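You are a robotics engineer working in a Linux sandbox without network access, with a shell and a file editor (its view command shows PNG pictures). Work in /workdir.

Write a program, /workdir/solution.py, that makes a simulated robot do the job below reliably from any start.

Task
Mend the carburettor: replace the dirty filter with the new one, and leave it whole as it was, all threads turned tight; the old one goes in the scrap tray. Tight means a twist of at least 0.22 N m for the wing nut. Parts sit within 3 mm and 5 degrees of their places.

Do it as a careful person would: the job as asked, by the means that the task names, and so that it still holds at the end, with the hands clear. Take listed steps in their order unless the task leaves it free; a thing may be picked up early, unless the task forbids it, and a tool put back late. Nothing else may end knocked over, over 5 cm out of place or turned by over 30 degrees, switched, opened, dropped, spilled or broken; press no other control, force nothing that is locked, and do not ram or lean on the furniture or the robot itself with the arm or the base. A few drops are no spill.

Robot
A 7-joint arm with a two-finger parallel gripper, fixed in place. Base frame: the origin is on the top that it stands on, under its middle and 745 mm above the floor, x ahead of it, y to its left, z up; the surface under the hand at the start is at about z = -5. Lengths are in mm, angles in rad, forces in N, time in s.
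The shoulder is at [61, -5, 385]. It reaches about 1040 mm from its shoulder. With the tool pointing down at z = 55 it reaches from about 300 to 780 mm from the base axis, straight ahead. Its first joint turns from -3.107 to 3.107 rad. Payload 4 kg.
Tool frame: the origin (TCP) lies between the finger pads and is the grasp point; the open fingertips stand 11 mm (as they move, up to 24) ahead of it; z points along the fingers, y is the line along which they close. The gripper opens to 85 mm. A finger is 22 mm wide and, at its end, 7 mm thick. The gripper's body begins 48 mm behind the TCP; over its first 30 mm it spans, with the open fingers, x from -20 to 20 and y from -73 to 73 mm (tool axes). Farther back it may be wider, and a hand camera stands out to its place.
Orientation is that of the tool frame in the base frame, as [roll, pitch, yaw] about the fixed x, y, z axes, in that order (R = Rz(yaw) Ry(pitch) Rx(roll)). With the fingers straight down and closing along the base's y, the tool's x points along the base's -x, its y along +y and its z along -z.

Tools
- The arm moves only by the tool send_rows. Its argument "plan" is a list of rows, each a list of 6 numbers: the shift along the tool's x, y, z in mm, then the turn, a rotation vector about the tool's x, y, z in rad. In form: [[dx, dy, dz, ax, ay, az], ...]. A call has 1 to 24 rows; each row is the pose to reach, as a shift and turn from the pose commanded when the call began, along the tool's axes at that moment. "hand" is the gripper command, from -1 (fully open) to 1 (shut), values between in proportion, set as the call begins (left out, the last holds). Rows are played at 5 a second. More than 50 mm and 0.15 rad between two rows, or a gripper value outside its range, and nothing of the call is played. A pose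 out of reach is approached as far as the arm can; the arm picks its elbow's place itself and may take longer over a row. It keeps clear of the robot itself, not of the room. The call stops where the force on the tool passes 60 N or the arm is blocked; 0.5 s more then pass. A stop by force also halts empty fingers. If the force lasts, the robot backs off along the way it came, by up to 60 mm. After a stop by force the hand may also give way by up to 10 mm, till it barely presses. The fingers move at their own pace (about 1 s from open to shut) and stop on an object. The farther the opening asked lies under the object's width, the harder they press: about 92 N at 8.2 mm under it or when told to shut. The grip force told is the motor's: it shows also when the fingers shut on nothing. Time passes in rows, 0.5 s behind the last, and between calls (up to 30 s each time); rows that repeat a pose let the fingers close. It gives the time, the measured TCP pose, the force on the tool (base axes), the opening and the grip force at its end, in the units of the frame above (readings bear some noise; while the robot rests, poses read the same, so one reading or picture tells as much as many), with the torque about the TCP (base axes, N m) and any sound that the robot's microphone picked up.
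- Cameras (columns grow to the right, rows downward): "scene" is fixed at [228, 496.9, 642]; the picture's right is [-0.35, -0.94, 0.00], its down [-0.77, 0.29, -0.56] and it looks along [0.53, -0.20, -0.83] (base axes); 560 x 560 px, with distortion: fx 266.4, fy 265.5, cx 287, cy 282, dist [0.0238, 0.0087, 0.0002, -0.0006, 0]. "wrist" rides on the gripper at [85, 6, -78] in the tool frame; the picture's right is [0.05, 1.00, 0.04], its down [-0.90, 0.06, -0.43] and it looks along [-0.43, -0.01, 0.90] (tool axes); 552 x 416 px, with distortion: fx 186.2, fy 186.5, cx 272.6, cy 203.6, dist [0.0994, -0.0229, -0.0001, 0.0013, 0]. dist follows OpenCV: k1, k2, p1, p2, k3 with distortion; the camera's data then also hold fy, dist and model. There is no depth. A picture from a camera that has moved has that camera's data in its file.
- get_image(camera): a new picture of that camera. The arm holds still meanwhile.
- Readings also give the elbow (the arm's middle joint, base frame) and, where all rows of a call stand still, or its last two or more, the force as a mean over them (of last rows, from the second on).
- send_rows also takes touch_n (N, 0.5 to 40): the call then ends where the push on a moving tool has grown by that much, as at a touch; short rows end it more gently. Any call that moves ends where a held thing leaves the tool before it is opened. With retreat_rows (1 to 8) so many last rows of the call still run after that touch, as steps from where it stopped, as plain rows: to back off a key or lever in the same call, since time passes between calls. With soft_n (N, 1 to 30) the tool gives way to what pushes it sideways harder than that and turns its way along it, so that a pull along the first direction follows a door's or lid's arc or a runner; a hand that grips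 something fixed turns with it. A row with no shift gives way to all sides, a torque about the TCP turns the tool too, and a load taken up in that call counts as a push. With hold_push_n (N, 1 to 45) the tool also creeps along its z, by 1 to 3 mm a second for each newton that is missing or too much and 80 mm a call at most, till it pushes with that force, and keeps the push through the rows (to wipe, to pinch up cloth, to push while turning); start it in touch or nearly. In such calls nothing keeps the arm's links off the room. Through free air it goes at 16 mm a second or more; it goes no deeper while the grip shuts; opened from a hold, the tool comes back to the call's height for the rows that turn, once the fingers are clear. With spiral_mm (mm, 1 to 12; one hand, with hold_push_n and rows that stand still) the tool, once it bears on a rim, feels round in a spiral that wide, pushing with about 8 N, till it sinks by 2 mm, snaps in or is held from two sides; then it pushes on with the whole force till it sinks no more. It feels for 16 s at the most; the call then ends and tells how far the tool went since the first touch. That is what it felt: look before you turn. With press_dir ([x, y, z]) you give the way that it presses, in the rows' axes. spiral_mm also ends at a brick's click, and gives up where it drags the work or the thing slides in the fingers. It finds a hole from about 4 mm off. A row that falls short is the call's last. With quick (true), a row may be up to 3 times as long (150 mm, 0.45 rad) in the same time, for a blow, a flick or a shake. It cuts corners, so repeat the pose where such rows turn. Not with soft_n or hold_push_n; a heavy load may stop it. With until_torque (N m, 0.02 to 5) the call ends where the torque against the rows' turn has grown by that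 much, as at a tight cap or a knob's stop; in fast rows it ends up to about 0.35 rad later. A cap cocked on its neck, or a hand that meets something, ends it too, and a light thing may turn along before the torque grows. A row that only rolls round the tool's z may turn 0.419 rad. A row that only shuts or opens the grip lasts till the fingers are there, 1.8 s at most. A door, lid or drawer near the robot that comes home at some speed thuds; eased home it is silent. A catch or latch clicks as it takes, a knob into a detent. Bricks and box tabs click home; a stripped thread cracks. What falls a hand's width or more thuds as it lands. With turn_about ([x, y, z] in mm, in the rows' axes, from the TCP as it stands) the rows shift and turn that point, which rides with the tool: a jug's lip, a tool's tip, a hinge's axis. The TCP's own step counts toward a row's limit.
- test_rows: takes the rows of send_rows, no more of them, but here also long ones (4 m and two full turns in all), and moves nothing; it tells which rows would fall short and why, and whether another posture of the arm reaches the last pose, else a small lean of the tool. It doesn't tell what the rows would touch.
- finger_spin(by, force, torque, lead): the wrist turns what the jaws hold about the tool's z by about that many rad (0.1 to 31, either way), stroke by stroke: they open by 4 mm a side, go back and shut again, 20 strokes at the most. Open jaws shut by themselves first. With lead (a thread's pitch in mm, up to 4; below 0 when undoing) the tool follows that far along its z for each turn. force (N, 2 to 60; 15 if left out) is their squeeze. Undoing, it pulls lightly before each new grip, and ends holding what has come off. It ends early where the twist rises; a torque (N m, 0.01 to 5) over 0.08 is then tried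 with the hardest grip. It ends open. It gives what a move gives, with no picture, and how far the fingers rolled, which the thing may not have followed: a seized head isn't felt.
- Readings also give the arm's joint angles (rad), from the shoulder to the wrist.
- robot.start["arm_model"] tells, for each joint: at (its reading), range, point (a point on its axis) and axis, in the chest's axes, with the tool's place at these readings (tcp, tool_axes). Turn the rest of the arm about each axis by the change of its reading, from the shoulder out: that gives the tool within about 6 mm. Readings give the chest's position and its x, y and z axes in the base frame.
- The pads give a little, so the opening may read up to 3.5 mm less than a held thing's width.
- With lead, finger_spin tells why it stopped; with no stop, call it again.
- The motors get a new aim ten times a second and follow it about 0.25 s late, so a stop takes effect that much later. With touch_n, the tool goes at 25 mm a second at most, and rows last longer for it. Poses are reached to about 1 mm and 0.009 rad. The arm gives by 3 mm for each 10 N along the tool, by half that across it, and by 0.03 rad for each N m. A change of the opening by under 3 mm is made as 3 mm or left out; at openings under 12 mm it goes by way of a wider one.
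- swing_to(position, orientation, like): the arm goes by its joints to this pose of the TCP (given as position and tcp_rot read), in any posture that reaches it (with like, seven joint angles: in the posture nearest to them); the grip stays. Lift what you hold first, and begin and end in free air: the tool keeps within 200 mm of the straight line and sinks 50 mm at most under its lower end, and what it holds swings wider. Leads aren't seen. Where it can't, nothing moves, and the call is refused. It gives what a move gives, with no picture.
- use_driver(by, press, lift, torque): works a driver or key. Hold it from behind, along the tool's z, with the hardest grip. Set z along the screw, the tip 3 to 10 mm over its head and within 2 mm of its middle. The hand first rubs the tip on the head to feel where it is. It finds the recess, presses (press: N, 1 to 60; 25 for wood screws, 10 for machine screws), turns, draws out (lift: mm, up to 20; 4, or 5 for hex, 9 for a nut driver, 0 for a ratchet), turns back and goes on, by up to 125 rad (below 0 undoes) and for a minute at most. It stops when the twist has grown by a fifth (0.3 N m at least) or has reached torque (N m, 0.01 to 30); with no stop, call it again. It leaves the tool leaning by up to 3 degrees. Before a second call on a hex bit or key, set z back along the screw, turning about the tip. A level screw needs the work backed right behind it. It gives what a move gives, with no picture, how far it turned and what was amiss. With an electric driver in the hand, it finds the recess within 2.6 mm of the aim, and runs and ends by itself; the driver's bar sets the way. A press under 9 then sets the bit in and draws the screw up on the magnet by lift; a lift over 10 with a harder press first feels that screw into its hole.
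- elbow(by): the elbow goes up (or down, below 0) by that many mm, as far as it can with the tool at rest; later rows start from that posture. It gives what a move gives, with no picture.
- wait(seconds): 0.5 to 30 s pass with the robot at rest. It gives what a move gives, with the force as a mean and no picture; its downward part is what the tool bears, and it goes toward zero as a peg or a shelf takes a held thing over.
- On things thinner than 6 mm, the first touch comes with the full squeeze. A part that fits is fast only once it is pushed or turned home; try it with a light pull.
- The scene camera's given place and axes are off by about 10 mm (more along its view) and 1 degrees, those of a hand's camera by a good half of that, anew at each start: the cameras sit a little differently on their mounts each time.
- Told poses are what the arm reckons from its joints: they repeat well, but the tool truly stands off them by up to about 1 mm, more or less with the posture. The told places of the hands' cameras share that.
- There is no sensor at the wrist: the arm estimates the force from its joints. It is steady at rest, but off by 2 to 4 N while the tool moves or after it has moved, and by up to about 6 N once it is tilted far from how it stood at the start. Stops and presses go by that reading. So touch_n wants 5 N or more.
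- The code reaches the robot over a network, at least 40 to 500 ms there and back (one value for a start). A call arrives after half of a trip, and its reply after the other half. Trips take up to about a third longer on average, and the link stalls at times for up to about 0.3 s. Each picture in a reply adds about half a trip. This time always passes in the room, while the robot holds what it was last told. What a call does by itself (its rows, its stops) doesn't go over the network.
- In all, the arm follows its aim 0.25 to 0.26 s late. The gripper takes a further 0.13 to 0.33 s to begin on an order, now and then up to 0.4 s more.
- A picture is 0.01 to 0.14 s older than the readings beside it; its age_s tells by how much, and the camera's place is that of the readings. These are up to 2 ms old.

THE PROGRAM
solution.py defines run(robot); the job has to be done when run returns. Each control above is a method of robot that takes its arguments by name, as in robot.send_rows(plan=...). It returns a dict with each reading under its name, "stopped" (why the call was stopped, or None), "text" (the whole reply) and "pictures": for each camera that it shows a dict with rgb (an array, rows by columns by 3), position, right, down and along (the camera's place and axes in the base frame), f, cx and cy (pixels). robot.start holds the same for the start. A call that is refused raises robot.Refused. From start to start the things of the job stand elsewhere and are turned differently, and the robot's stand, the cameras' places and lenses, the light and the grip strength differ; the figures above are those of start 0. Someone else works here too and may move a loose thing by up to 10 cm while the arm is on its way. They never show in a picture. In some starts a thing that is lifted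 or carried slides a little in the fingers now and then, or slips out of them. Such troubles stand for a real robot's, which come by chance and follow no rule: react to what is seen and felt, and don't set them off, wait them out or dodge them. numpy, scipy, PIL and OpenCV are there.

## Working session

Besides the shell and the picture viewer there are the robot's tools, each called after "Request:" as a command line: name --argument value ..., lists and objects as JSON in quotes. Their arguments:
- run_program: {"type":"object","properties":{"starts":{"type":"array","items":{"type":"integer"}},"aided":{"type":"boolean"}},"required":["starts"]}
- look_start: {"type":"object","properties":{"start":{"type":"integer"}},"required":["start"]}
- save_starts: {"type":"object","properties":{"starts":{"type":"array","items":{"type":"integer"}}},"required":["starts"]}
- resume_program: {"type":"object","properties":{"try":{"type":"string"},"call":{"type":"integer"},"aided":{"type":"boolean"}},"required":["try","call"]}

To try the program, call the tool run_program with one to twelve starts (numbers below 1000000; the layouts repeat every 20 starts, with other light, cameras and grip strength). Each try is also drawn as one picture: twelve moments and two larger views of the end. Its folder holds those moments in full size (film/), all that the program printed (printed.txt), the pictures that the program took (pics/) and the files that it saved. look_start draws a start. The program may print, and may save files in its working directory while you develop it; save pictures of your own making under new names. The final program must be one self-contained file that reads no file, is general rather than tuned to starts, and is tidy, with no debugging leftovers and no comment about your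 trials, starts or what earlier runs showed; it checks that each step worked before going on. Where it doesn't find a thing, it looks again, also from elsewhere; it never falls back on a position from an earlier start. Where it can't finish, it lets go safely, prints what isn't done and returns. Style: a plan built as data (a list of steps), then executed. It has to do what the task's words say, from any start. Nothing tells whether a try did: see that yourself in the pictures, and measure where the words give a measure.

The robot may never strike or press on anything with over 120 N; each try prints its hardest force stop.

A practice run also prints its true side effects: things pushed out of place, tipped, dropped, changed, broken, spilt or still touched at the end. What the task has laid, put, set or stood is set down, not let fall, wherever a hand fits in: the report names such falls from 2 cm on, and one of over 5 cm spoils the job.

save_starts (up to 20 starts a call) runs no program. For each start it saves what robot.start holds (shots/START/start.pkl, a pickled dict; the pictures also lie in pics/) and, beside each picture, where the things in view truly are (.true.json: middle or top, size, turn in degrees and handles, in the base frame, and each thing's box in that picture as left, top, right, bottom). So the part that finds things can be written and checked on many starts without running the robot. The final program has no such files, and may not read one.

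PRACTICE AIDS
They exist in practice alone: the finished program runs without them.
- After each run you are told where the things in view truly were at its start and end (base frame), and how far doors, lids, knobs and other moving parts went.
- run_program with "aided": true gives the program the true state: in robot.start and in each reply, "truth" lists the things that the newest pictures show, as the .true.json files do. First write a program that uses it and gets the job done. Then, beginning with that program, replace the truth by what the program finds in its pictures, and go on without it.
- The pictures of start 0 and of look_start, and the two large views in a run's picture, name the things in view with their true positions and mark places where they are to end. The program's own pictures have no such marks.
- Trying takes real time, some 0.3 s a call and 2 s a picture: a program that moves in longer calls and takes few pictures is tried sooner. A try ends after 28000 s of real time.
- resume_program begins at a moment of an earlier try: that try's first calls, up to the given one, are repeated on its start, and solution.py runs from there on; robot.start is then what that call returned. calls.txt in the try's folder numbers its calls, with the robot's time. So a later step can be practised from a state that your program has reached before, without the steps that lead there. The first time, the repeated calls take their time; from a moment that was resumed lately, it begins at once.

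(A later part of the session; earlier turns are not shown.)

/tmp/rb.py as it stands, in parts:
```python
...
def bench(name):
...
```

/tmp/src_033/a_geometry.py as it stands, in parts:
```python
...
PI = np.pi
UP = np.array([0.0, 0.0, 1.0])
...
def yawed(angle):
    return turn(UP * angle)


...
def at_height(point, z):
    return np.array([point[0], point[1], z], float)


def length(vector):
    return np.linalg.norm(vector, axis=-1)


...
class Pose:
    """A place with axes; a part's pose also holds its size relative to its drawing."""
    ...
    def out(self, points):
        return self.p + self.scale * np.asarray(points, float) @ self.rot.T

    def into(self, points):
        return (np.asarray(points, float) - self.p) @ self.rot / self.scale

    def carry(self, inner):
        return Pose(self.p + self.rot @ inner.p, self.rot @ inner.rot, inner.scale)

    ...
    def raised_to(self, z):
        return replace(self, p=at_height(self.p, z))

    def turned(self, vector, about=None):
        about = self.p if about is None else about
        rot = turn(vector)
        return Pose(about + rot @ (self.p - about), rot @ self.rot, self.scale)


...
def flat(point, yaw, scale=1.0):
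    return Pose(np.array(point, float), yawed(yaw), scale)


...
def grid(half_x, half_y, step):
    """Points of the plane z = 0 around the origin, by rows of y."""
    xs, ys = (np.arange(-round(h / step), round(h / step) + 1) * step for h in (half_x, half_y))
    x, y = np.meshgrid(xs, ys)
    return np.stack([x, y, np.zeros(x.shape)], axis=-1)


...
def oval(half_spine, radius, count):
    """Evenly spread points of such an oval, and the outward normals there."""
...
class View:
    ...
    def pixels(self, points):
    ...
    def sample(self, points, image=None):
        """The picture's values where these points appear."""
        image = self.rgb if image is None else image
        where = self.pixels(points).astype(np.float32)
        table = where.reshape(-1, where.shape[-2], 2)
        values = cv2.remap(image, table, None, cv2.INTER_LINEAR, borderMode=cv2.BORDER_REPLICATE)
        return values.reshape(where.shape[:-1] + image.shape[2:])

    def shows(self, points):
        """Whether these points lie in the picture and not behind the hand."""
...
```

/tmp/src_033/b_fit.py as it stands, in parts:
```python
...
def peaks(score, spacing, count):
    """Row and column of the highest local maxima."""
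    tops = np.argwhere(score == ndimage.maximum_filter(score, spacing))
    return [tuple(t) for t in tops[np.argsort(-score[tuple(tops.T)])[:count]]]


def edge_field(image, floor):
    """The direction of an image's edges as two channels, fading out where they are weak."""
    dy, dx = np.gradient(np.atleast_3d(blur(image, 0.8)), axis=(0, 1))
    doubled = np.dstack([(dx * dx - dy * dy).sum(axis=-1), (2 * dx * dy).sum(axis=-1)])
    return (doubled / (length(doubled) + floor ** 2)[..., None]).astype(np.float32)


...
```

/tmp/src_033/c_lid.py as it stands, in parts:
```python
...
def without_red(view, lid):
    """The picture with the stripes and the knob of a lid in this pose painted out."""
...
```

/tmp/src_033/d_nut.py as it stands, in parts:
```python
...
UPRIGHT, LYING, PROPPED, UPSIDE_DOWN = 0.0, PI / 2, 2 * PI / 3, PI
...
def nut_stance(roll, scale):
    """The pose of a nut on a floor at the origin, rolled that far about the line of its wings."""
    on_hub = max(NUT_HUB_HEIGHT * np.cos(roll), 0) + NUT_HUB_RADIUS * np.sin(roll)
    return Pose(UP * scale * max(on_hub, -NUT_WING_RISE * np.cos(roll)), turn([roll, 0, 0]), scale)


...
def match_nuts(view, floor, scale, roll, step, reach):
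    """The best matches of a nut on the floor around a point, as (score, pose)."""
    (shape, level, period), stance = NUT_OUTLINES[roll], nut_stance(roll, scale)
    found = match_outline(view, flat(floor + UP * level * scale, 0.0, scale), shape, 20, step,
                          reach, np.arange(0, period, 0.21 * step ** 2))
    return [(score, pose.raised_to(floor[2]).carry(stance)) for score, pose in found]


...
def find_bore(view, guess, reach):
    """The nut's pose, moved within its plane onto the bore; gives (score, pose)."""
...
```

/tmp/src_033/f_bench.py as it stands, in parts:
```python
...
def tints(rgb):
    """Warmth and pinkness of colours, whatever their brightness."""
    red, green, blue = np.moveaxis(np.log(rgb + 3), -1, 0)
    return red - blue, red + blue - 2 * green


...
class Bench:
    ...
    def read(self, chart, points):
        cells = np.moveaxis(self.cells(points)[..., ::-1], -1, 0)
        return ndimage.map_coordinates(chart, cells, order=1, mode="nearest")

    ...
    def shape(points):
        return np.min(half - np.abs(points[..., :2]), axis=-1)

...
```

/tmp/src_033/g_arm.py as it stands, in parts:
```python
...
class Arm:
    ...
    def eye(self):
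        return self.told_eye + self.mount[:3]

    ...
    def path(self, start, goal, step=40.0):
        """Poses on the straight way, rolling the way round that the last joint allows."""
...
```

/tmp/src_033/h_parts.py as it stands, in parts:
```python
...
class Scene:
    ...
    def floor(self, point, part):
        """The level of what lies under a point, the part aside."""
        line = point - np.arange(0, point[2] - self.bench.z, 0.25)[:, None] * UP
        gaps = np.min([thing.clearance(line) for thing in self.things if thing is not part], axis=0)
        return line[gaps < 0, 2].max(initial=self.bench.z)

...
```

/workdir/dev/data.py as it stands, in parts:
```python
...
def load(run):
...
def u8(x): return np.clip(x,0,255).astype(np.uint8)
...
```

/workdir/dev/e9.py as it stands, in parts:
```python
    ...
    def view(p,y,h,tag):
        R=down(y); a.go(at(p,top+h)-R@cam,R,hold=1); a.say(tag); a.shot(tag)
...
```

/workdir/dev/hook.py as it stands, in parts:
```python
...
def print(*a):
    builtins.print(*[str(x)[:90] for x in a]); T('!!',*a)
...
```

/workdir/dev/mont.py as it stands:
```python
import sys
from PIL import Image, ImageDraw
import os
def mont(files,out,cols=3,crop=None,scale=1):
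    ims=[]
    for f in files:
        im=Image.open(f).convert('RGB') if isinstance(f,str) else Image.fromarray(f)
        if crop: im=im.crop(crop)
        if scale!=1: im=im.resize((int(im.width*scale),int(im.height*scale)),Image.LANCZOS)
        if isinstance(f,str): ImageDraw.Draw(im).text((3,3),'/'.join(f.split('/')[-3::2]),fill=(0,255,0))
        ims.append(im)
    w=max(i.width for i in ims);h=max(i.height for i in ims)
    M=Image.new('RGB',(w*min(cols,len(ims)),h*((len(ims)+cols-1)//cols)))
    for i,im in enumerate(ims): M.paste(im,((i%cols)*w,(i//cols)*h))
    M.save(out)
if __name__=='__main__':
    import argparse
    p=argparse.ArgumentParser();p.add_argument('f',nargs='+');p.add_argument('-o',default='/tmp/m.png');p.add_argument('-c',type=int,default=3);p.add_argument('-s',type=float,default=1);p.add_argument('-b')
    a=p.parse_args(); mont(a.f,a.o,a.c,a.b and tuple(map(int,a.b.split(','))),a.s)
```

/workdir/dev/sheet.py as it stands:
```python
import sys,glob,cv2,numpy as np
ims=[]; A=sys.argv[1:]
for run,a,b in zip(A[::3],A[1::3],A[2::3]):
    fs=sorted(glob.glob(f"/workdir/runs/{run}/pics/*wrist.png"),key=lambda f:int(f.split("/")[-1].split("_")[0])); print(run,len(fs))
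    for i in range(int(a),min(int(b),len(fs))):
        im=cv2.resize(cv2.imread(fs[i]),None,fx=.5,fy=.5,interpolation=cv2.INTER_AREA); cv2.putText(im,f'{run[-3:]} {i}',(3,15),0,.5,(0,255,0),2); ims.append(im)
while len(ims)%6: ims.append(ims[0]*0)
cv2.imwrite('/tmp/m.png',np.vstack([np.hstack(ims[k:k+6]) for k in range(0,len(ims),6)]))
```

View /tmp/m.png

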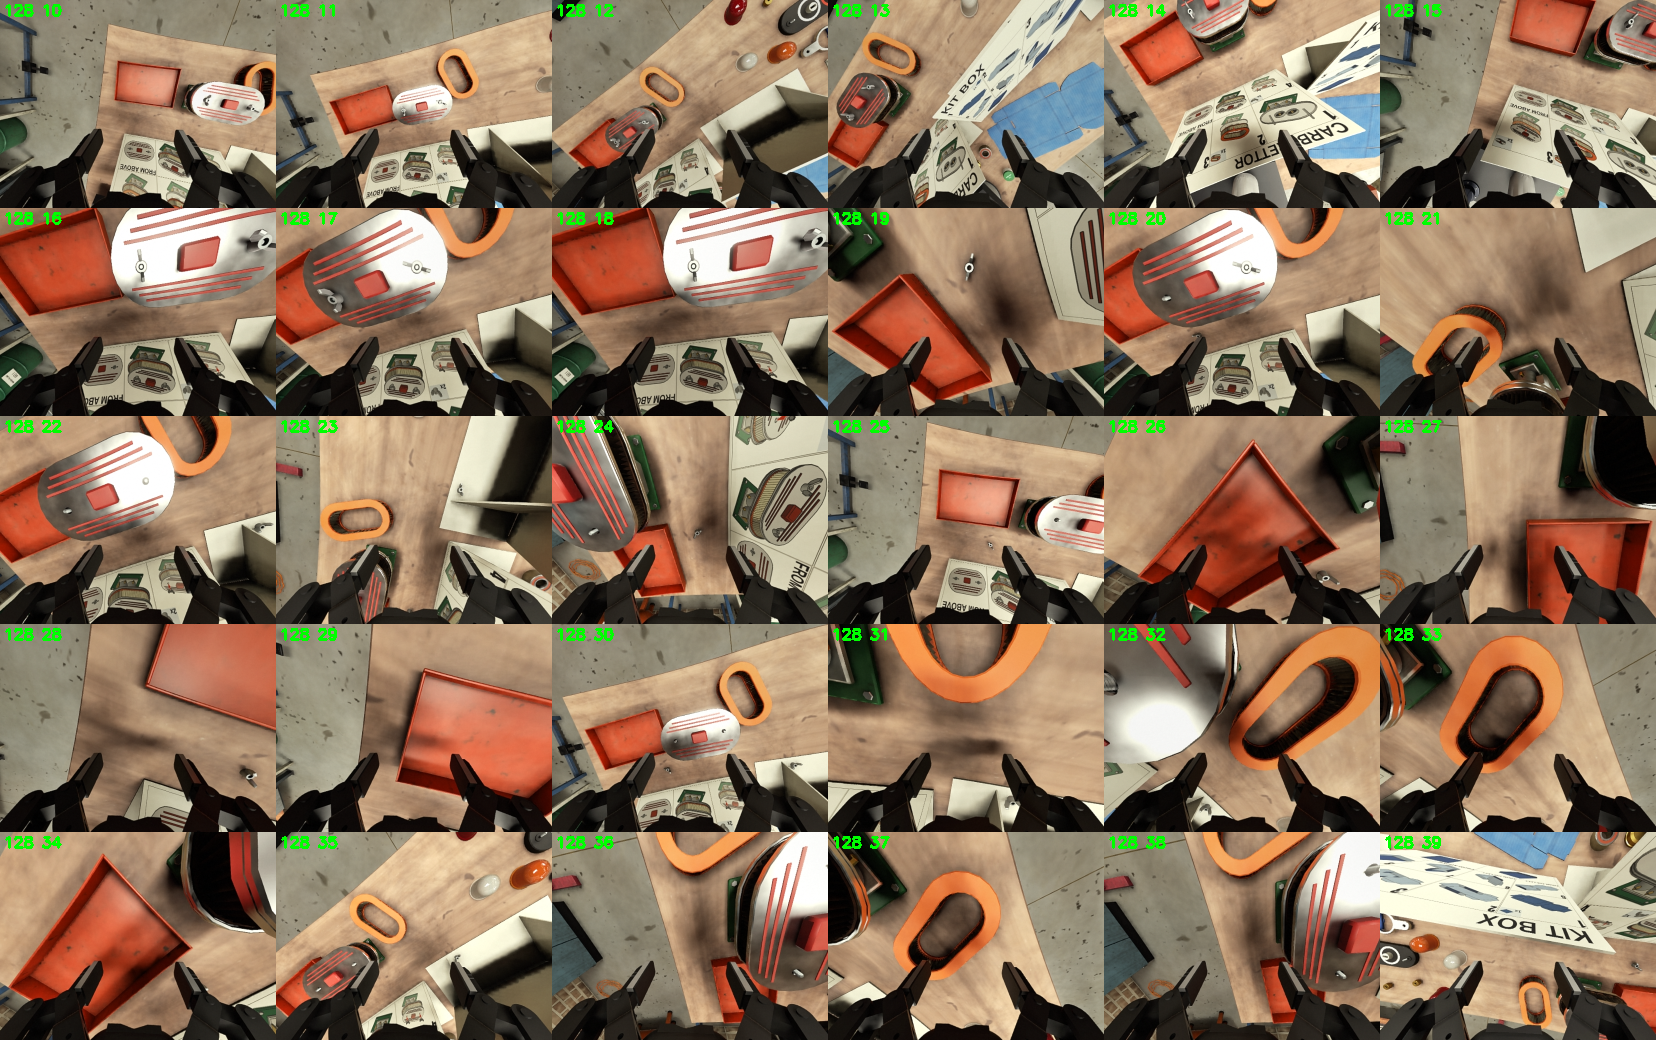

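```bash
cd /workdir && python3 - <<'E'
import glob,json
fs=sorted(glob.glob('runs/033_start122/pics/*wrist.json'),key=lambda f:int(f.split("/")[-1].split("_")[0]))
print(len(fs))
for i,f in enumerate(fs):
    if 52<=i<100 or i>len(fs)-22: print(i,f.split('/')[-1][:4],json.load(open(f))['position'],end=' | ')
E
python3 dev/sheet.py 033_start122 54 84
```

```text
262
52 343_ [885.5, -61.1, 146.8] | 53 345_ [885.5, -60.8, 277.0] | 54 347_ [645.5, 255.1, 278.0] | 55 350_ [645.5, 255.1, 258.0] | 56 356_ [620.2, 220.6, 281.0] | 57 359_ [443.2, 265.4, 149.0] | 58 373_ [436.2, 274.0, 150.7] | 59 377_ [573.8, 272.1, 252.5] | 60 380_ [453.9, 267.1, 316.1] | 61 384_ [504.9, 260.8, 147.6] | 62 411_ [677.2, 56.3, 125.5] | 63 425_ [640.9, 116.0, 244.9] | 64 427_ [584.3, 240.5, 252.6] | 65 430_ [639.5, 140.7, 290.9] | 66 432_ [697.8, 48.4, 122.4] | 67 449_ [702.4, 7.5, 122.0] | 68 464_ [728.3, 66.8, 122.6] | 69 485_ [804.1, 69.1, 125.5] | 70 506_ [712.6, 77.3, 125.7] | 71 530_ [597.2, 285.5, 251.8] | 72 609_ [755.8, -69.5, 125.4] | 73 623_ [687.7, 128.6, 150.5] | 74 626_ [651.0, 184.1, 252.2] | 75 630_ [679.0, 131.6, 291.5] | 76 632_ [630.1, 156.6, 241.8] | 77 635_ [485.8, 96.0, 340.8] | 78 637_ [523.9, 368.8, 151.1] | 79 641_ [640.4, 155.5, 240.7] | 80 645_ [457.1, 410.4, 341.0] | 81 648_ [609.8, 435.0, 150.4] | 82 652_ [508.0, 308.2, 149.9] | 83 655_ [330.4, 257.1, 342.7] | 84 657_ [666.8, 260.9, 341.3] | 85 661_ [479.1, 276.0, 147.1] | 86 665_ [483.1, 256.2, 150.5] | 87 668_ [457.7, 308.9, 173.1] | 88 671_ [484.8, 99.5, 342.4] | 89 674_ [786.3, 32.2, 341.1] | 90 676_ [730.0, 110.1, 121.7] | 91 678_ [731.4, 112.0, 123.2] | 92 681_ [735.9, 107.8, 125.9] | 93 683_ [730.6, 109.1, 121.1] | 94 687_ [611.6, -107.7, 341.2] | 95 690_ [483.8, 61.4, 341.6] | 96 692_ [494.3, 61.7, 342.3] | 97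 695_ [490.8, 64.6, 345.3] | 98 697_ [489.1, 34.4, 340.8] | 99 701_ [456.4, 74.5, 391.3] | 241 1169 [626.7, 179.6, 240.6] | 242 1171 [482.0, 384.2, 129.6] | 243 1175 [525.0, 131.8, 210.3] | 244 1178 [457.2, 409.6, 342.1] | 245 1182 [713.8, 146.2, 147.3] | 246 1186 [676.4, 336.2, 151.5] | 247 1188 [670.9, 339.1, 148.7] | 248 1192 [609.7, 451.9, 149.9] | 249 1195 [667.1, 259.5, 341.8] | 250 1197 [486.3, 292.4, 173.7] | 251 1201 [524.1, 133.1, 210.7] | 252 1205 [468.8, 326.4, 174.2] | 253 1208 [466.0, 338.1, 172.8] | 254 1212 [785.7, 31.9, 340.6] | 255 1215 [729.9, 134.5, 148.3] | 256 1236 [703.7, 12.0, 147.3] | 257 1253 [662.0, 83.3, 175.2] | 258 1275 [652.1, 204.5, 250.7] | 259 1342 [475.1, 437.8, 321.8] | 260 1345 [477.1, 438.2, 216.7] | 261 1349 [620.6, 220.4, 390.9] | 033_start122 262
```

View /tmp/m.png

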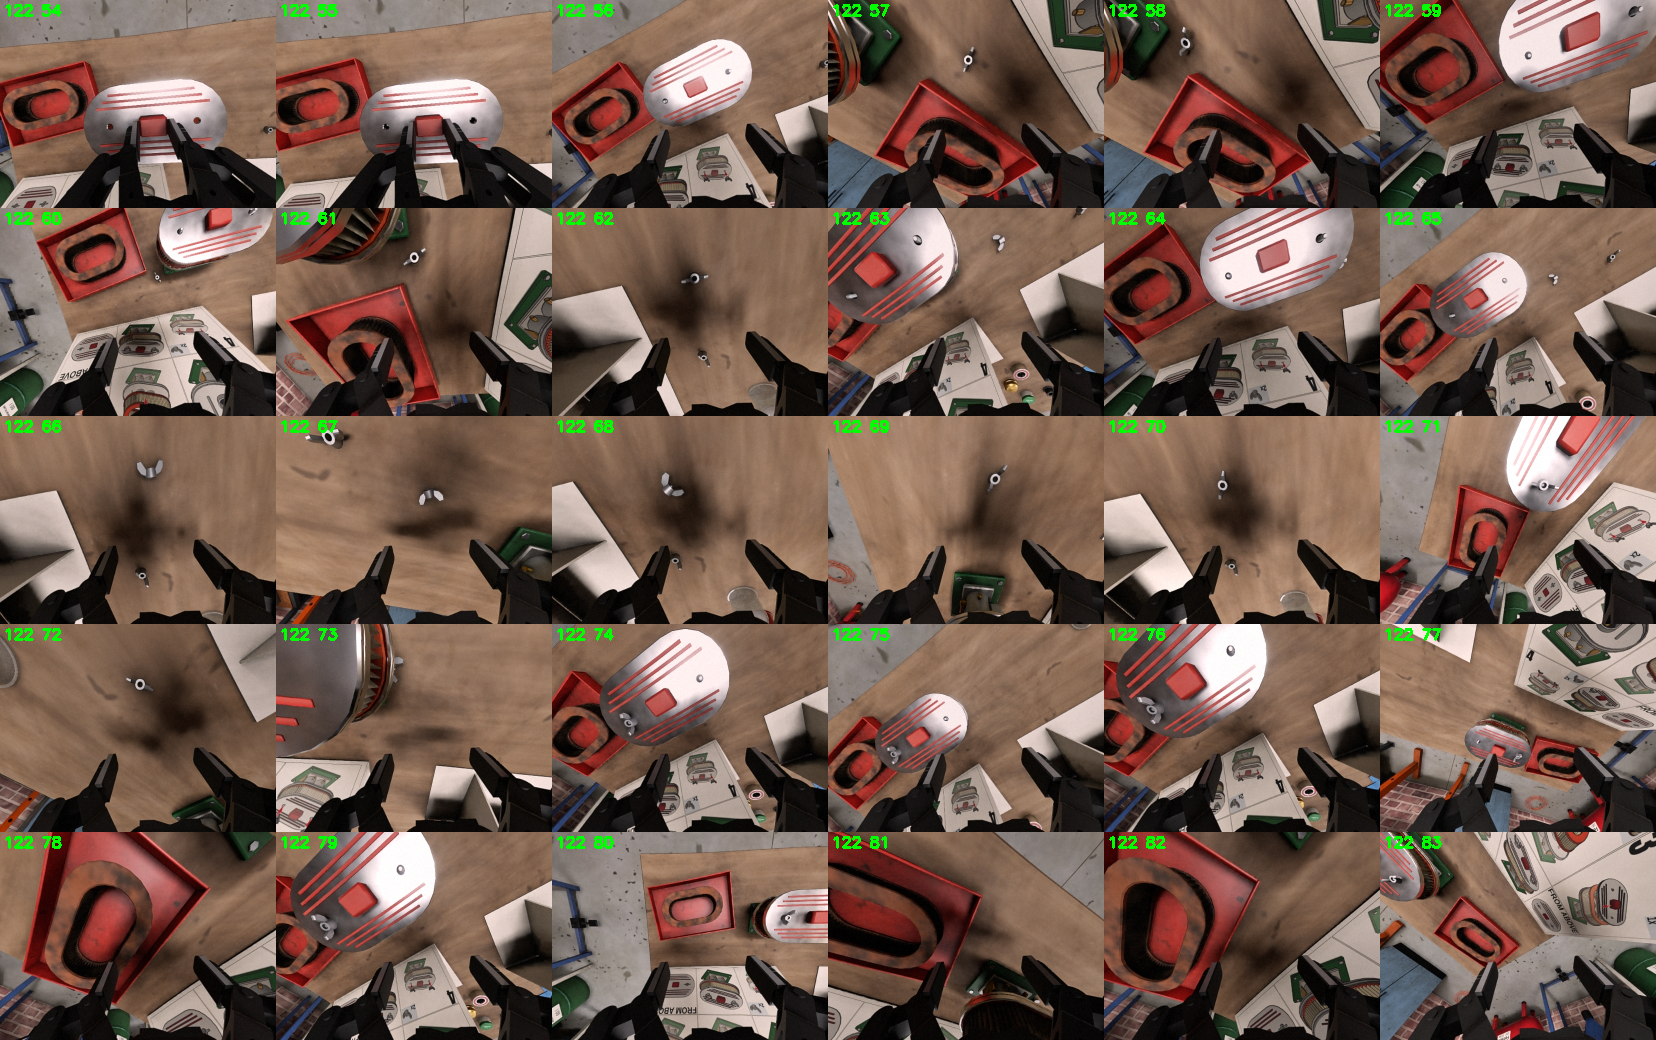

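```bash
cd /workdir && python3 - <<'E'
import glob,cv2,numpy as np
fs=sorted(glob.glob('runs/033_start122/pics/*wrist.png'),key=lambda f:int(f.split("/")[-1].split("_")[0]))
ims=[]
for i in (73,89,90,92,255,256):
    im=cv2.imread(fs[i]); cv2.putText(im,str(i),(3,15),0,.5,(0,255,0),2); ims.append(im)
cv2.imwrite('/tmp/m.png',np.vstack([np.hstack(ims[:3]),np.hstack(ims[3:])]))
E
cat dev/resume.py; cat dev/s.sh; cat dev/ed.py
```

```text
# ---- dev resume
def restore(robot,path):
    global SPY
    SPY=Spy(robot)
    import types; m=types.ModuleType('S'); m.__dict__.update(globals()); sys.modules['S']=m
    old=pickle.load(open('/workdir/runs/'+path,'rb'))
    if 'wrist' not in robot.start.get('pictures',{}):
        SPY.start=dict(robot.start,pictures=robot.get_image(camera='wrist')['pictures'])
    if 'position' not in SPY.start: SPY.start=dict(robot.wait(seconds=0.5),pictures=SPY.start['pictures'])
    SPY.last=SPY.start
    job=Job(SPY); SPY.arm=job.arm; job.arm.mount=old.arm.mount; job.arm.asked=job.arm.opening-1
    for k in ('seat','lid','tray','dirty','new','nuts','scene'): setattr(job,k,getattr(old,k))
    for p in [job.lid,job.dirty,job.new,*job.nuts]:
        for k in ('hover','view_height'): p.__dict__.pop(k,None)
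    for n in job.nuts: n.lid=job.lid
    job.scene.mishaps=[]
    if not hasattr(job.scene,'plate'):
        sc=job.scene; sc.plate=sc.things[0]; sc.plate.below=PLATE_THICKNESS; base=replace(job.seat,p=sc.bench.frame.p)
        sc.things+=[Thing("foot", base, FOOT_HALF, 0.0, FOOT_HEIGHT),Thing("body", base, BODY_HALF, 0.0, LID_HEIGHT - PLATE_DEPTH)]
    return job
def go_on(job,first,last=99):
    for e in PLAN[first:last]:
        if not attempt(job,*e): print('FAILED',e[0]); return
    print('done')
def guarded(f):
    def run(robot):
        try: f(robot)
        except Exception: T(traceback.format_exc()); raise
    return run
def true_nut(near):
    return min([t for t in SPY.truth if t['name']=='wing nut'],key=lambda t:length((np.array(t['centre'])-near)[:2]))
#!/bin/bash
# s.sh run : summary of events
awk '/PIC/{p=$3} /^   c[0-9]+ /{c=$1} /^ \* (measure|pick_up|lower)|^!!|^=====|leant|heard/{print c,"p" p,$0}' /workdir/runs/$1/trace.txt | sed -E 's/ q7 [-0-9.]+ el [0-9]+//; s/; the commanded.*//; s/  +/ /g; s/\.0([],])/\1/g; s/ d \[[^]]*\]| d None//; s/ wing nut//; s/\* //' | cut -c1-150
def sub(f,a,b):
    f='/workdir/src/'+f; s=open(f).read(); assert s.count(a)==1,(f,a,s.count(a)); open(f,'w').write(s.replace(a,b))
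def between(f,a,b,new):
    f='/workdir/src/'+f; s=open(f).read(); i=s.index(a); j=s.index(b,i+1) if b else len(s); open(f,'w').write(s[:i]+new+s[j:])
```

View /tmp/m.png

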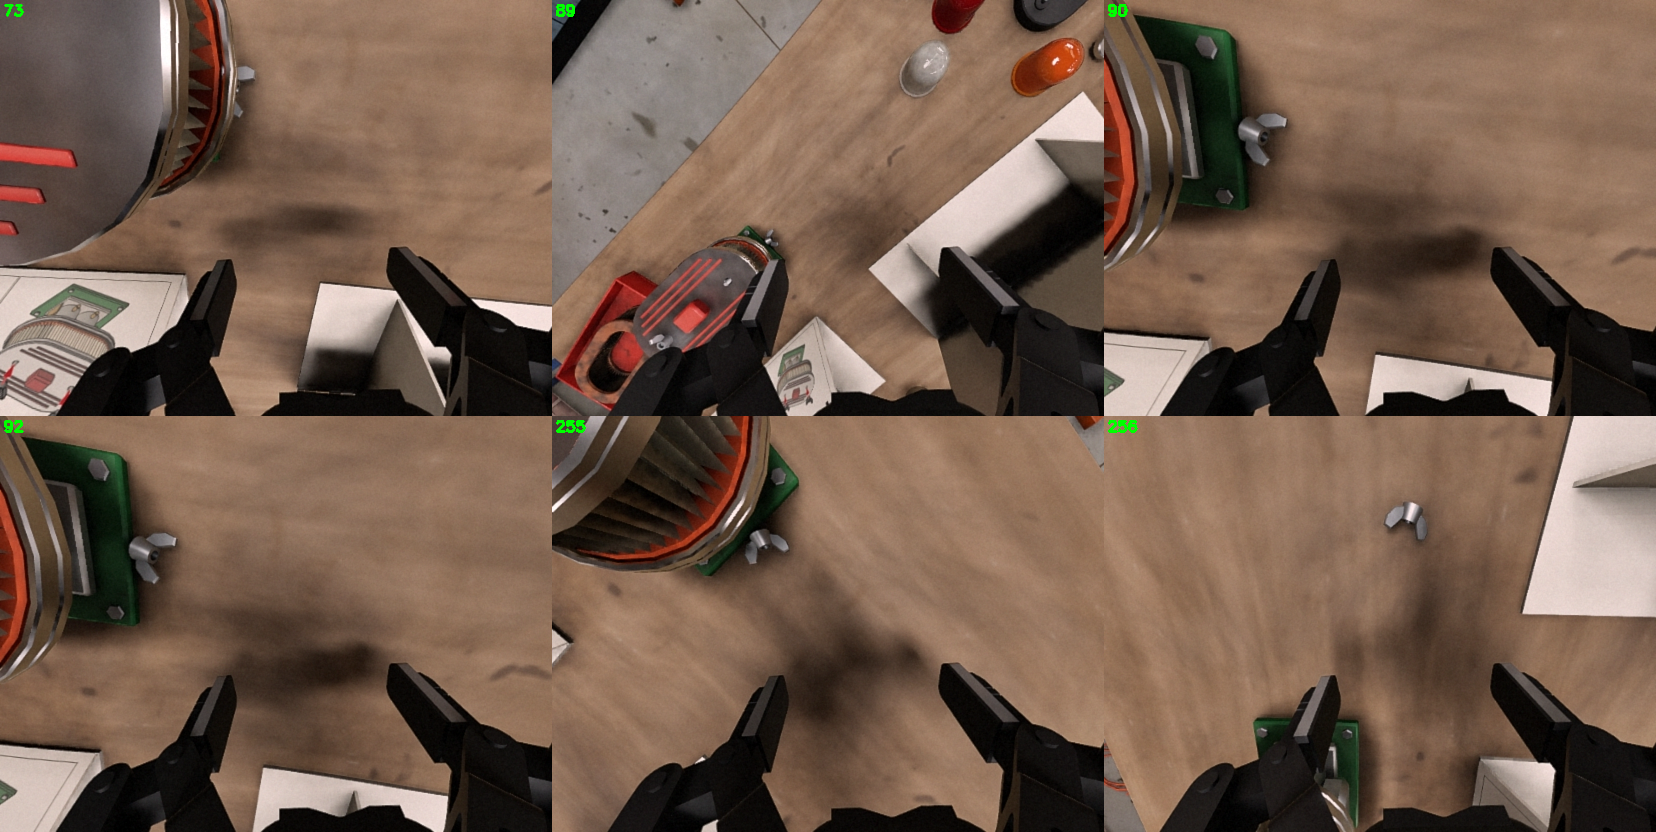

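```bash
cd /workdir && cat dev/nutset.py | head -40; ls /tmp/*.py | tr '\n' ' '; ls /tmp/*.pkl; ls runs | sed 's/_.*//' | uniq -c | tr '\n' ' '; nproc; free -g | head -2; ls src; python3 - <<'E'
import json,glob
for f in glob.glob('shots/8/pics/*.true.json')+glob.glob('shots/1/pics/*.true.json'):
    d=json.load(open(f))
    for t in (d if isinstance(d,list) else d.get('things',d)):
        if 'leaflet' in t['name']: print(t)
E
```

```text
import sys,re; sys.path.insert(0,'/workdir/dev')
from data import *
out=[]
for r in sorted(glob.glob('/workdir/runs/0*_start*')):
    if int(os.path.basename(r)[:3])<17: continue
    vs=load(r); j=job_at(os.path.basename(r))
    if not j.nuts: continue
    k=None
    for l in open(r+'/trace.txt'):
        m=re.search(r'PIC (\d+)',l)
        if m: k=int(m.group(1))
        m=re.search(r'match_nuts False 0.5 \S+ \[(.*?)\]',l)
        if m: p=np.array(m.group(1).split(),float)
        if re.search(r'\* measure (left|right) wing',l):
            v=vs[k]; v.rgb=u8(v.rgb)
            ts=[t for t in v.truth if t['name']=='wing nut' and 'centre' in t]
            t=min(ts,key=lambda t:length((np.array(t['centre'])-p)[:2])) if ts else None
            if t and (length((np.array(t['centre'])-p)[:2])>16 or abs(t['centre'][2]-p[2])>16): t=None
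            stud=min(length((n.stud-p)*[1,1,.3]) for n in j.nuts)<18
            out.append(dict(run=os.path.basename(r),k=k,v=v,p=p,t=t,stud=stud,scale=j.seat.scale,studs=[n.stud for n in j.nuts],bz=j.scene.bench.z))
pickle.dump(out,open('/tmp/nutset.pkl','wb'))
from collections import Counter
print(Counter((e['stud'],None if e['t'] is None else round(e['t']['tilt']/90)) for e in out))
/tmp/a.py /tmp/b.py /tmp/c.py /tmp/dr.py /tmp/e1.py /tmp/e2.py /tmp/e3.py /tmp/e4.py /tmp/e5.py /tmp/e6.py /tmp/ed1.py /tmp/final_030.py /tmp/final_033.py /tmp/mo.py /tmp/n.py /tmp/q.py /tmp/r.py /tmp/rb.py /tmp/rb2.py /tmp/sl.py /tmp/th.py /tmp/v1.py /tmp/v10.py /tmp/v11.py /tmp/v12.py /tmp/v2.py /tmp/v3.py /tmp/v4.py /tmp/v5.py /tmp/v6.py /tmp/v7.py /tmp/v8.py /tmp/v9.py /tmp/lidset.pkl
/tmp/nutset.pkl
/tmp/rings.pkl
/tmp/slides.pkl
      1 002       1 003       1 004       1 005       1 006       1 007       1 008       1 009       6 010      12 011       3 012       6 013       6 014       1 015       1 016      10 017      10 018       1 019       1 020       1 021       6 022       6 023      10 024      10 025       8 026       4 027       1 028       1 029      10 030      10 031      12 032      10 033 2
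               total        used        free      shared  buff/cache   available
Mem:               3           0           3           0           0           3
a_geometry.py
b_fit.py
c_lid.py
d_nut.py
e_ring.py
f_bench.py
g_arm.py
h_parts.py
i_job.py
{'name': 'carburettor leaflet', 'centre': [310.0, -43.0, 132.0], 'size': [420.0, 193.0, 265.0], 'yaw': 97.0, 'tilt': 0, 'foot_top_z': [-1.0, 265.0], 'box': [-9, -4, 362, 130]}
{'name': 'carburettor leaflet', 'centre': [310.0, -43.0, 132.0], 'size': [420.0, 193.0, 265.0], 'yaw': 97.0, 'tilt': 0, 'foot_top_z': [-1.0, 265.0], 'box': [338, 234, 507, 420]}
{'name': 'carburettor leaflet', 'centre': [273.0, -138.0, 127.0], 'size': [420.0, 193.0, 265.0], 'yaw': 90.0, 'tilt': 0, 'foot_top_z': [-6.0, 259.0], 'box': [37, -11, 450, 89]}
{'name': 'carburettor leaflet', 'centre': [273.0, -138.0, 127.0], 'size': [420.0, 193.0, 265.0], 'yaw': 90.0, 'tilt': 0, 'foot_top_z': [-6.0, 259.0], 'box': [327, 219, 436, 332]}
```

```bash
cd /workdir && python3 - <<'E'
s=open('dev/nutset.py').read()
s=s.replace("if int(os.path.basename(r)[:3])<17: continue","if int(os.path.basename(r)[:3])<17 or not os.path.exists(r+'/log.pkl') or not glob.glob(r+'/job_*'): continue")
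s=s.replace("bz=j.scene.bench.z))","bz=j.scene.bench.z,seat=j.seat,tint=(j.scene.bench.grey,j.scene.bench.warmth,j.scene.bench.pinkness)))")
open('dev/nutset.py','w').write(s)
E
time python3 dev/nutset.py; ls -la /tmp/nutset.pkl
cat > /tmp/w1.py <<'E'
import sys; sys.path.insert(0,'/workdir/dev')
from data import *
D=pickle.load(open('/tmp/nutset.pkl','rb'))
F=[e for e in D if e['t'] and e['t']['tilt']>20]
print(len(F)); print(sorted(round(e['t']['tilt']) for e in F))
for e in F[:3]+[e for e in D if e['t'] and not e['stud']][:1]: print(e['t'],e['scale'],e['bz'])
ims=[]
for e in F[:48]:
    v=e['v']; c=v.pixels(np.array([e['t']['centre']]))[0]
    im=cv2.resize(cv2.getRectSubPix(v.rgb,(70,70),tuple(map(float,c))),None,fx=3,fy=3,interpolation=cv2.INTER_CUBIC)
    cv2.putText(im,str(e['t']['tilt']),(3,15),0,.5,(0,255,0),1); ims.append(im)
mont(ims,'/tmp/m.png',8)
E
python3 /tmp/w1.py
```

```text
Counter({(np.False_, None): 485, (np.True_, 0): 391, (np.False_, 0): 356, (np.False_, 1): 81, (np.True_, None): 58, (np.False_, 2): 32, (np.True_, 1): 1})
-rw-r--r-- 1 agent agent 972127481 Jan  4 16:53 /tmp/nutset.pkl
114
[90, 90, 90, 90, 90, 90, 90, 90, 90, 90, 90, 90, 90, 90, 90, 90, 90, 90, 90, 90, 90, 90, 90, 90, 90, 90, 90, 90, 90, 90, 90, 90, 90, 90, 90, 90, 90, 90, 90, 90, 90, 90, 90, 90, 90, 90, 90, 90, 90, 90, 90, 90, 90, 90, 90, 90, 90, 90, 90, 90, 90, 90, 90, 90, 90, 90, 90, 90, 90, 120, 120, 120, 120, 120, 120, 120, 120, 120, 120, 120, 120, 121, 180, 180, 180, 180, 180, 180, 180, 180, 180, 180, 180, 180, 180, 180, 180, 180, 180, 180, 180, 180, 180, 180, 180, 180, 180, 180, 180, 180, 180, 180, 180, 180]
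{'name': 'wing nut', 'centre': [638.0, -475.0, 1.0], 'size': [31.0, 13.0, 17.0], 'yaw': -33.0, 'tilt': 180, 'foot_top_z': [-8.0, 9.0]} 0.9812636114515211 -7.9348026886763705
{'name': 'wing nut', 'centre': [638.0, -475.0, 1.0], 'size': [31.0, 13.0, 17.0], 'yaw': -33.0, 'tilt': 180, 'foot_top_z': [-8.0, 9.0]} 0.9812636114515211 -7.9348026886763705
{'name': 'wing nut', 'centre': [638.0, -475.0, 1.0], 'size': [31.0, 13.0, 17.0], 'yaw': -33.0, 'tilt': 180, 'foot_top_z': [-8.0, 9.0]} 0.9812636114515211 -7.9348026886763705
{'name': 'wing nut', 'centre': [635.0, 93.0, 3.0], 'size': [32.0, 13.0, 17.0], 'yaw': -60.0, 'tilt': 0, 'foot_top_z': [-5.0, 12.0]} 1.001282386495791 -6.267620486209594
real	0m11.778s
user	0m4.239s
sys	0m3.800s
```

View /tmp/m.png

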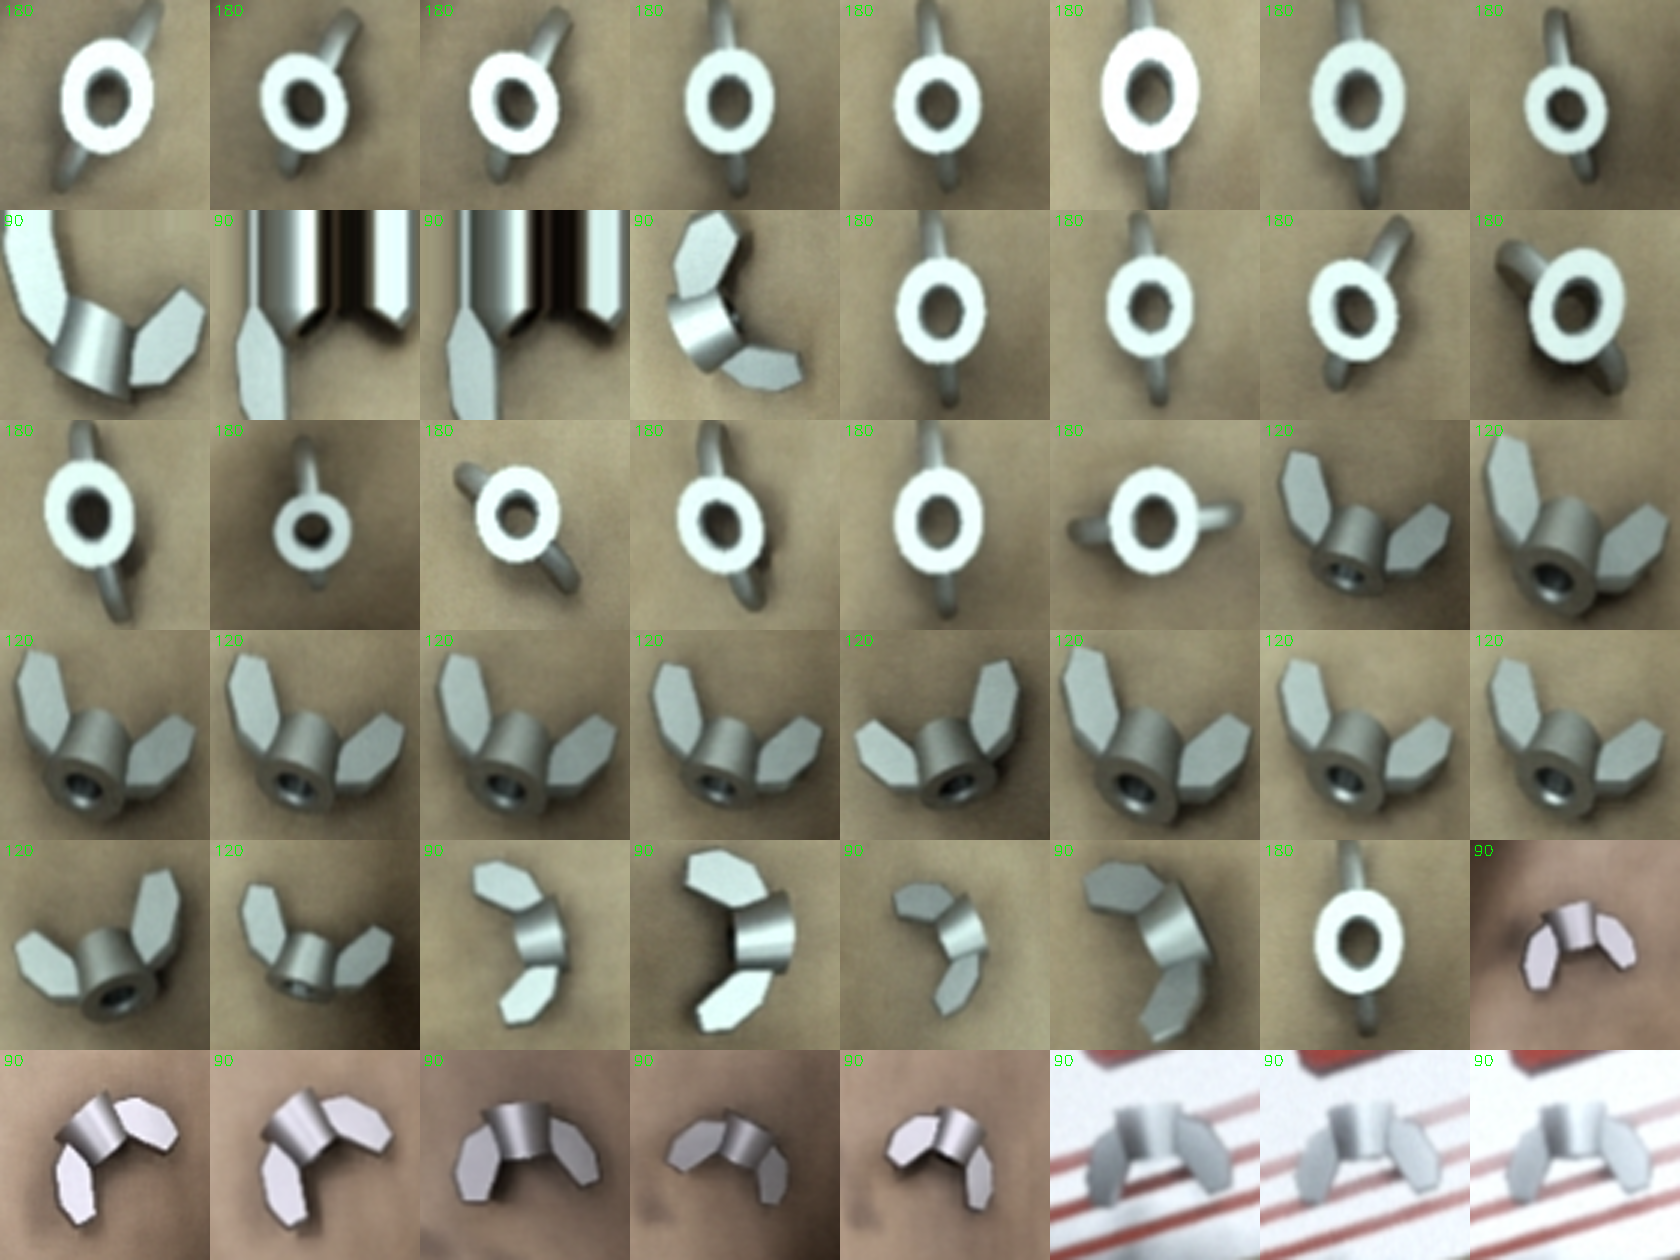

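```bash
cd /workdir && cat > /tmp/w0.py <<'E'
import sys; sys.path.insert(0,'/workdir/dev')
from data import *
D=pickle.load(open('/tmp/nutset.pkl','rb'))
for e in D:
    v=e['v']; e['png']=cv2.imencode('.png',v.rgb)[1]; v.rgb=None; v.st=None
pickle.dump(D,open('/tmp/nutset2.pkl','wb'))
E
python3 /tmp/w0.py; rm /tmp/nutset.pkl; cat > /tmp/w2.py <<'E'
import sys; sys.path.insert(0,'/workdir/dev')
from data import *
D=pickle.load(open('/tmp/nutset2.pkl','rb'))
def V(e):
    v=copy(e['v']); v.rgb=np.float32(cv2.imdecode(e['png'],1)); return v
ims=[]
for tilt,roll,lev in ((90,LYING,8.0),(0,UPRIGHT,10),(180,UPSIDE_DOWN,17)):
    acc=[]
    for e in [e for e in D if e['t'] and e['t']['tilt']==tilt and not e['stud'] and e['p'][2]<40][:70]:
        v=V(e); c=np.array(e['t']['centre']); s=c-v.camera.p
        if length(s[:2])>0.3*abs(s[2]): continue
        sc,p=match_nuts(v,at_height(c,e['bz']),e['scale'],roll,0.5,6)[0]
        if sc<0.55: continue
        f=flat(at_height(p.p,e['bz']+lev),np.arctan2(p.rot[1,0],p.rot[0,0]),e['scale'])
        im=v.sample(f.out(grid(20,20,1/14)))
        acc.append(im/im.mean((0,1))*110)
    print(len(acc))
    im=u8(np.mean(acc,0))
    for k in range(-20,21,5):
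        for m in range(-20,21,5): cv2.circle(im,(280+k*14,280+m*14),1,(255,0,0),-1)
    ims.append(im)
mont(ims,'/tmp/m.png',3)
E
python3 /tmp/w2.py
```

```text
35
66
32
```

View /tmp/m.png

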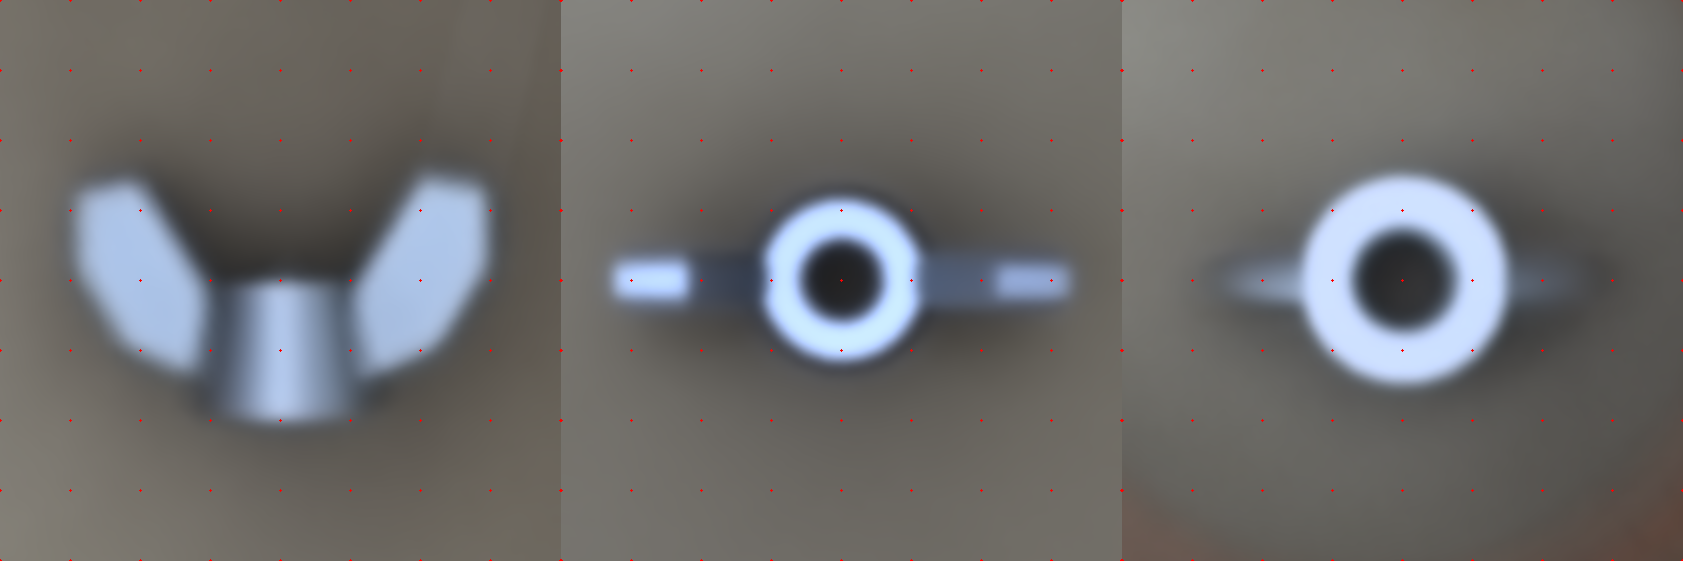

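```bash
cd /workdir && cat > /tmp/proto.py <<'E'
import sys; sys.path.insert(0,'/workdir/dev')
from data import *
from scipy.spatial import ConvexHull
NUT_WING = ((5.2, -0.8), (10.2, 7.4), (14.8, 6.4), (15.0, 0.8), (11.4, -4.6), (6.0, -7.2))
def disc(r,z): return oval(0,r,16)[0]+UP*z
PIECES=[np.r_[disc(5.6,0),disc(7,-10)]]+[np.array([[s*x,y,z] for x,z in NUT_WING for y in (-1.5,1.5)]) for s in (-1,1)]
def shadow(points,corners,eye):
    sides=ConvexHull((corners-np.outer(corners[:,2]/eye[2],eye))[:,:2]).equations
    return -(points[...,:2]@sides[:,:2].T+sides[:,2]).max(axis=-1)
def nut_shape(points,eye,pose):
    solid=np.max([shadow(points,pose.out(p),eye) for p in PIECES],axis=0)
    facing=pose.rot[:,2]@eye/length(eye)
    if abs(facing)<0.35: return solid
    return np.minimum(solid,-shadow(points,pose.out(disc(3.2,-10*(facing<0))),eye))
def mo(view, plane, shape, size, step, reach, turns):
    points = plane.out(grid(reach + size, reach + size, step))
    edges = edge_field(view.sample(points), 8.0) * view.shows(points)[..., None]
    scores = []; eye=plane.into(view.camera.p); g=grid(size,size,step)
    for angle in turns:
        R=yawed(angle)
        inside = np.clip(shape(g @ R, eye@R) / step + 0.5, 0, 1)
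        outline = edge_field(inside, 0.3)
        scores.append(cv2.matchTemplate(edges, outline, cv2.TM_CCORR) / length(outline).sum())
    best, angles = np.max(scores, axis=0), turns[np.argmax(scores, axis=0)]
    middle = (len(best) - 1) / 2
    return [(best[row, column], replace(plane.turned(UP * angles[row, column]), p=plane.out([(column - middle) * step, (row - middle) * step, 0]))) for row, column in peaks(best, 5, 6)]
ROLLS=(UPRIGHT,LYING,PROPPED,UPSIDE_DOWN)
def mn(view,floor,scale,roll,step,reach):
    stance=nut_stance(roll,scale)
    found=mo(view,flat(floor+stance.p,0.,scale),partial(nut_shape,pose=Pose(np.zeros(3),stance.rot)),22,step,reach,np.arange(0,PI if roll in (UPRIGHT,UPSIDE_DOWN) else 2*PI,0.21*step**2))
    return [(s,p.raised_to(floor[2]).carry(stance)) for s,p in found]
def V(e):
    v=copy(e['v']); v.rgb=np.float32(cv2.imdecode(e['png'],1)); return v
CORE=np.array([[s*x,0,z] for s in (-1,1) for x,z in ((12,4),(10.5,1),(9,-2),(7.5,-3),(4.5,-5),(4.5,-2),(4.5,-8))]+[[0,s*4.8,z] for s in (-1,1) for z in (-2,-5,-8)])
def warm(v,pose,tint):
    return (tints(v.sample(pose.out(CORE)))[0]-tint[0])/(tint[1]-tint[0])
E
cat > /tmp/w3.py <<'E'
exec(open('/tmp/proto.py').read())
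import time; cv2.setNumThreads(1)
D=pickle.load(open('/tmp/nutset2.pkl','rb'))
rng=np.random.default_rng(0)
idx=[i for i,e in enumerate(D) if (e['t'] and e['t']['tilt']>20) or rng.random()<(0.2 if e['t'] else 0.5)]
def f(i):
    e=D[i]; v=V(e); fl=e['p']-UP*10*e['scale']
    if e['p'][2]>100: v=without_red(v,e['seat'])
    if not v.shows(e['p'][None])[0]: return None
    old=[match_nuts(v,fl,e['scale'],r,0.5,14)[0] for r in ROLLS]
    new=[mn(v,fl,e['scale'],r,0.5,14)[0] for r in ROLLS]
    return i,old,new,find_bore(v,old[0][1],3),find_bore(v,new[0][1],3),[warm(v,p,e['tint']) for _,p in new]
from multiprocessing import Pool
t=time.time(); f(idx[0]); print(len(idx),time.time()-t,flush=True)
with Pool(2) as P: R=[r for r in P.map(f,idx) if r]
pickle.dump(R,open('/tmp/w3.pkl','wb'))
E
OMP_NUM_THREADS=1 OPENBLAS_NUM_THREADS=1 python3 /tmp/w3.py
```

```text
518 2.2070882320404053
```

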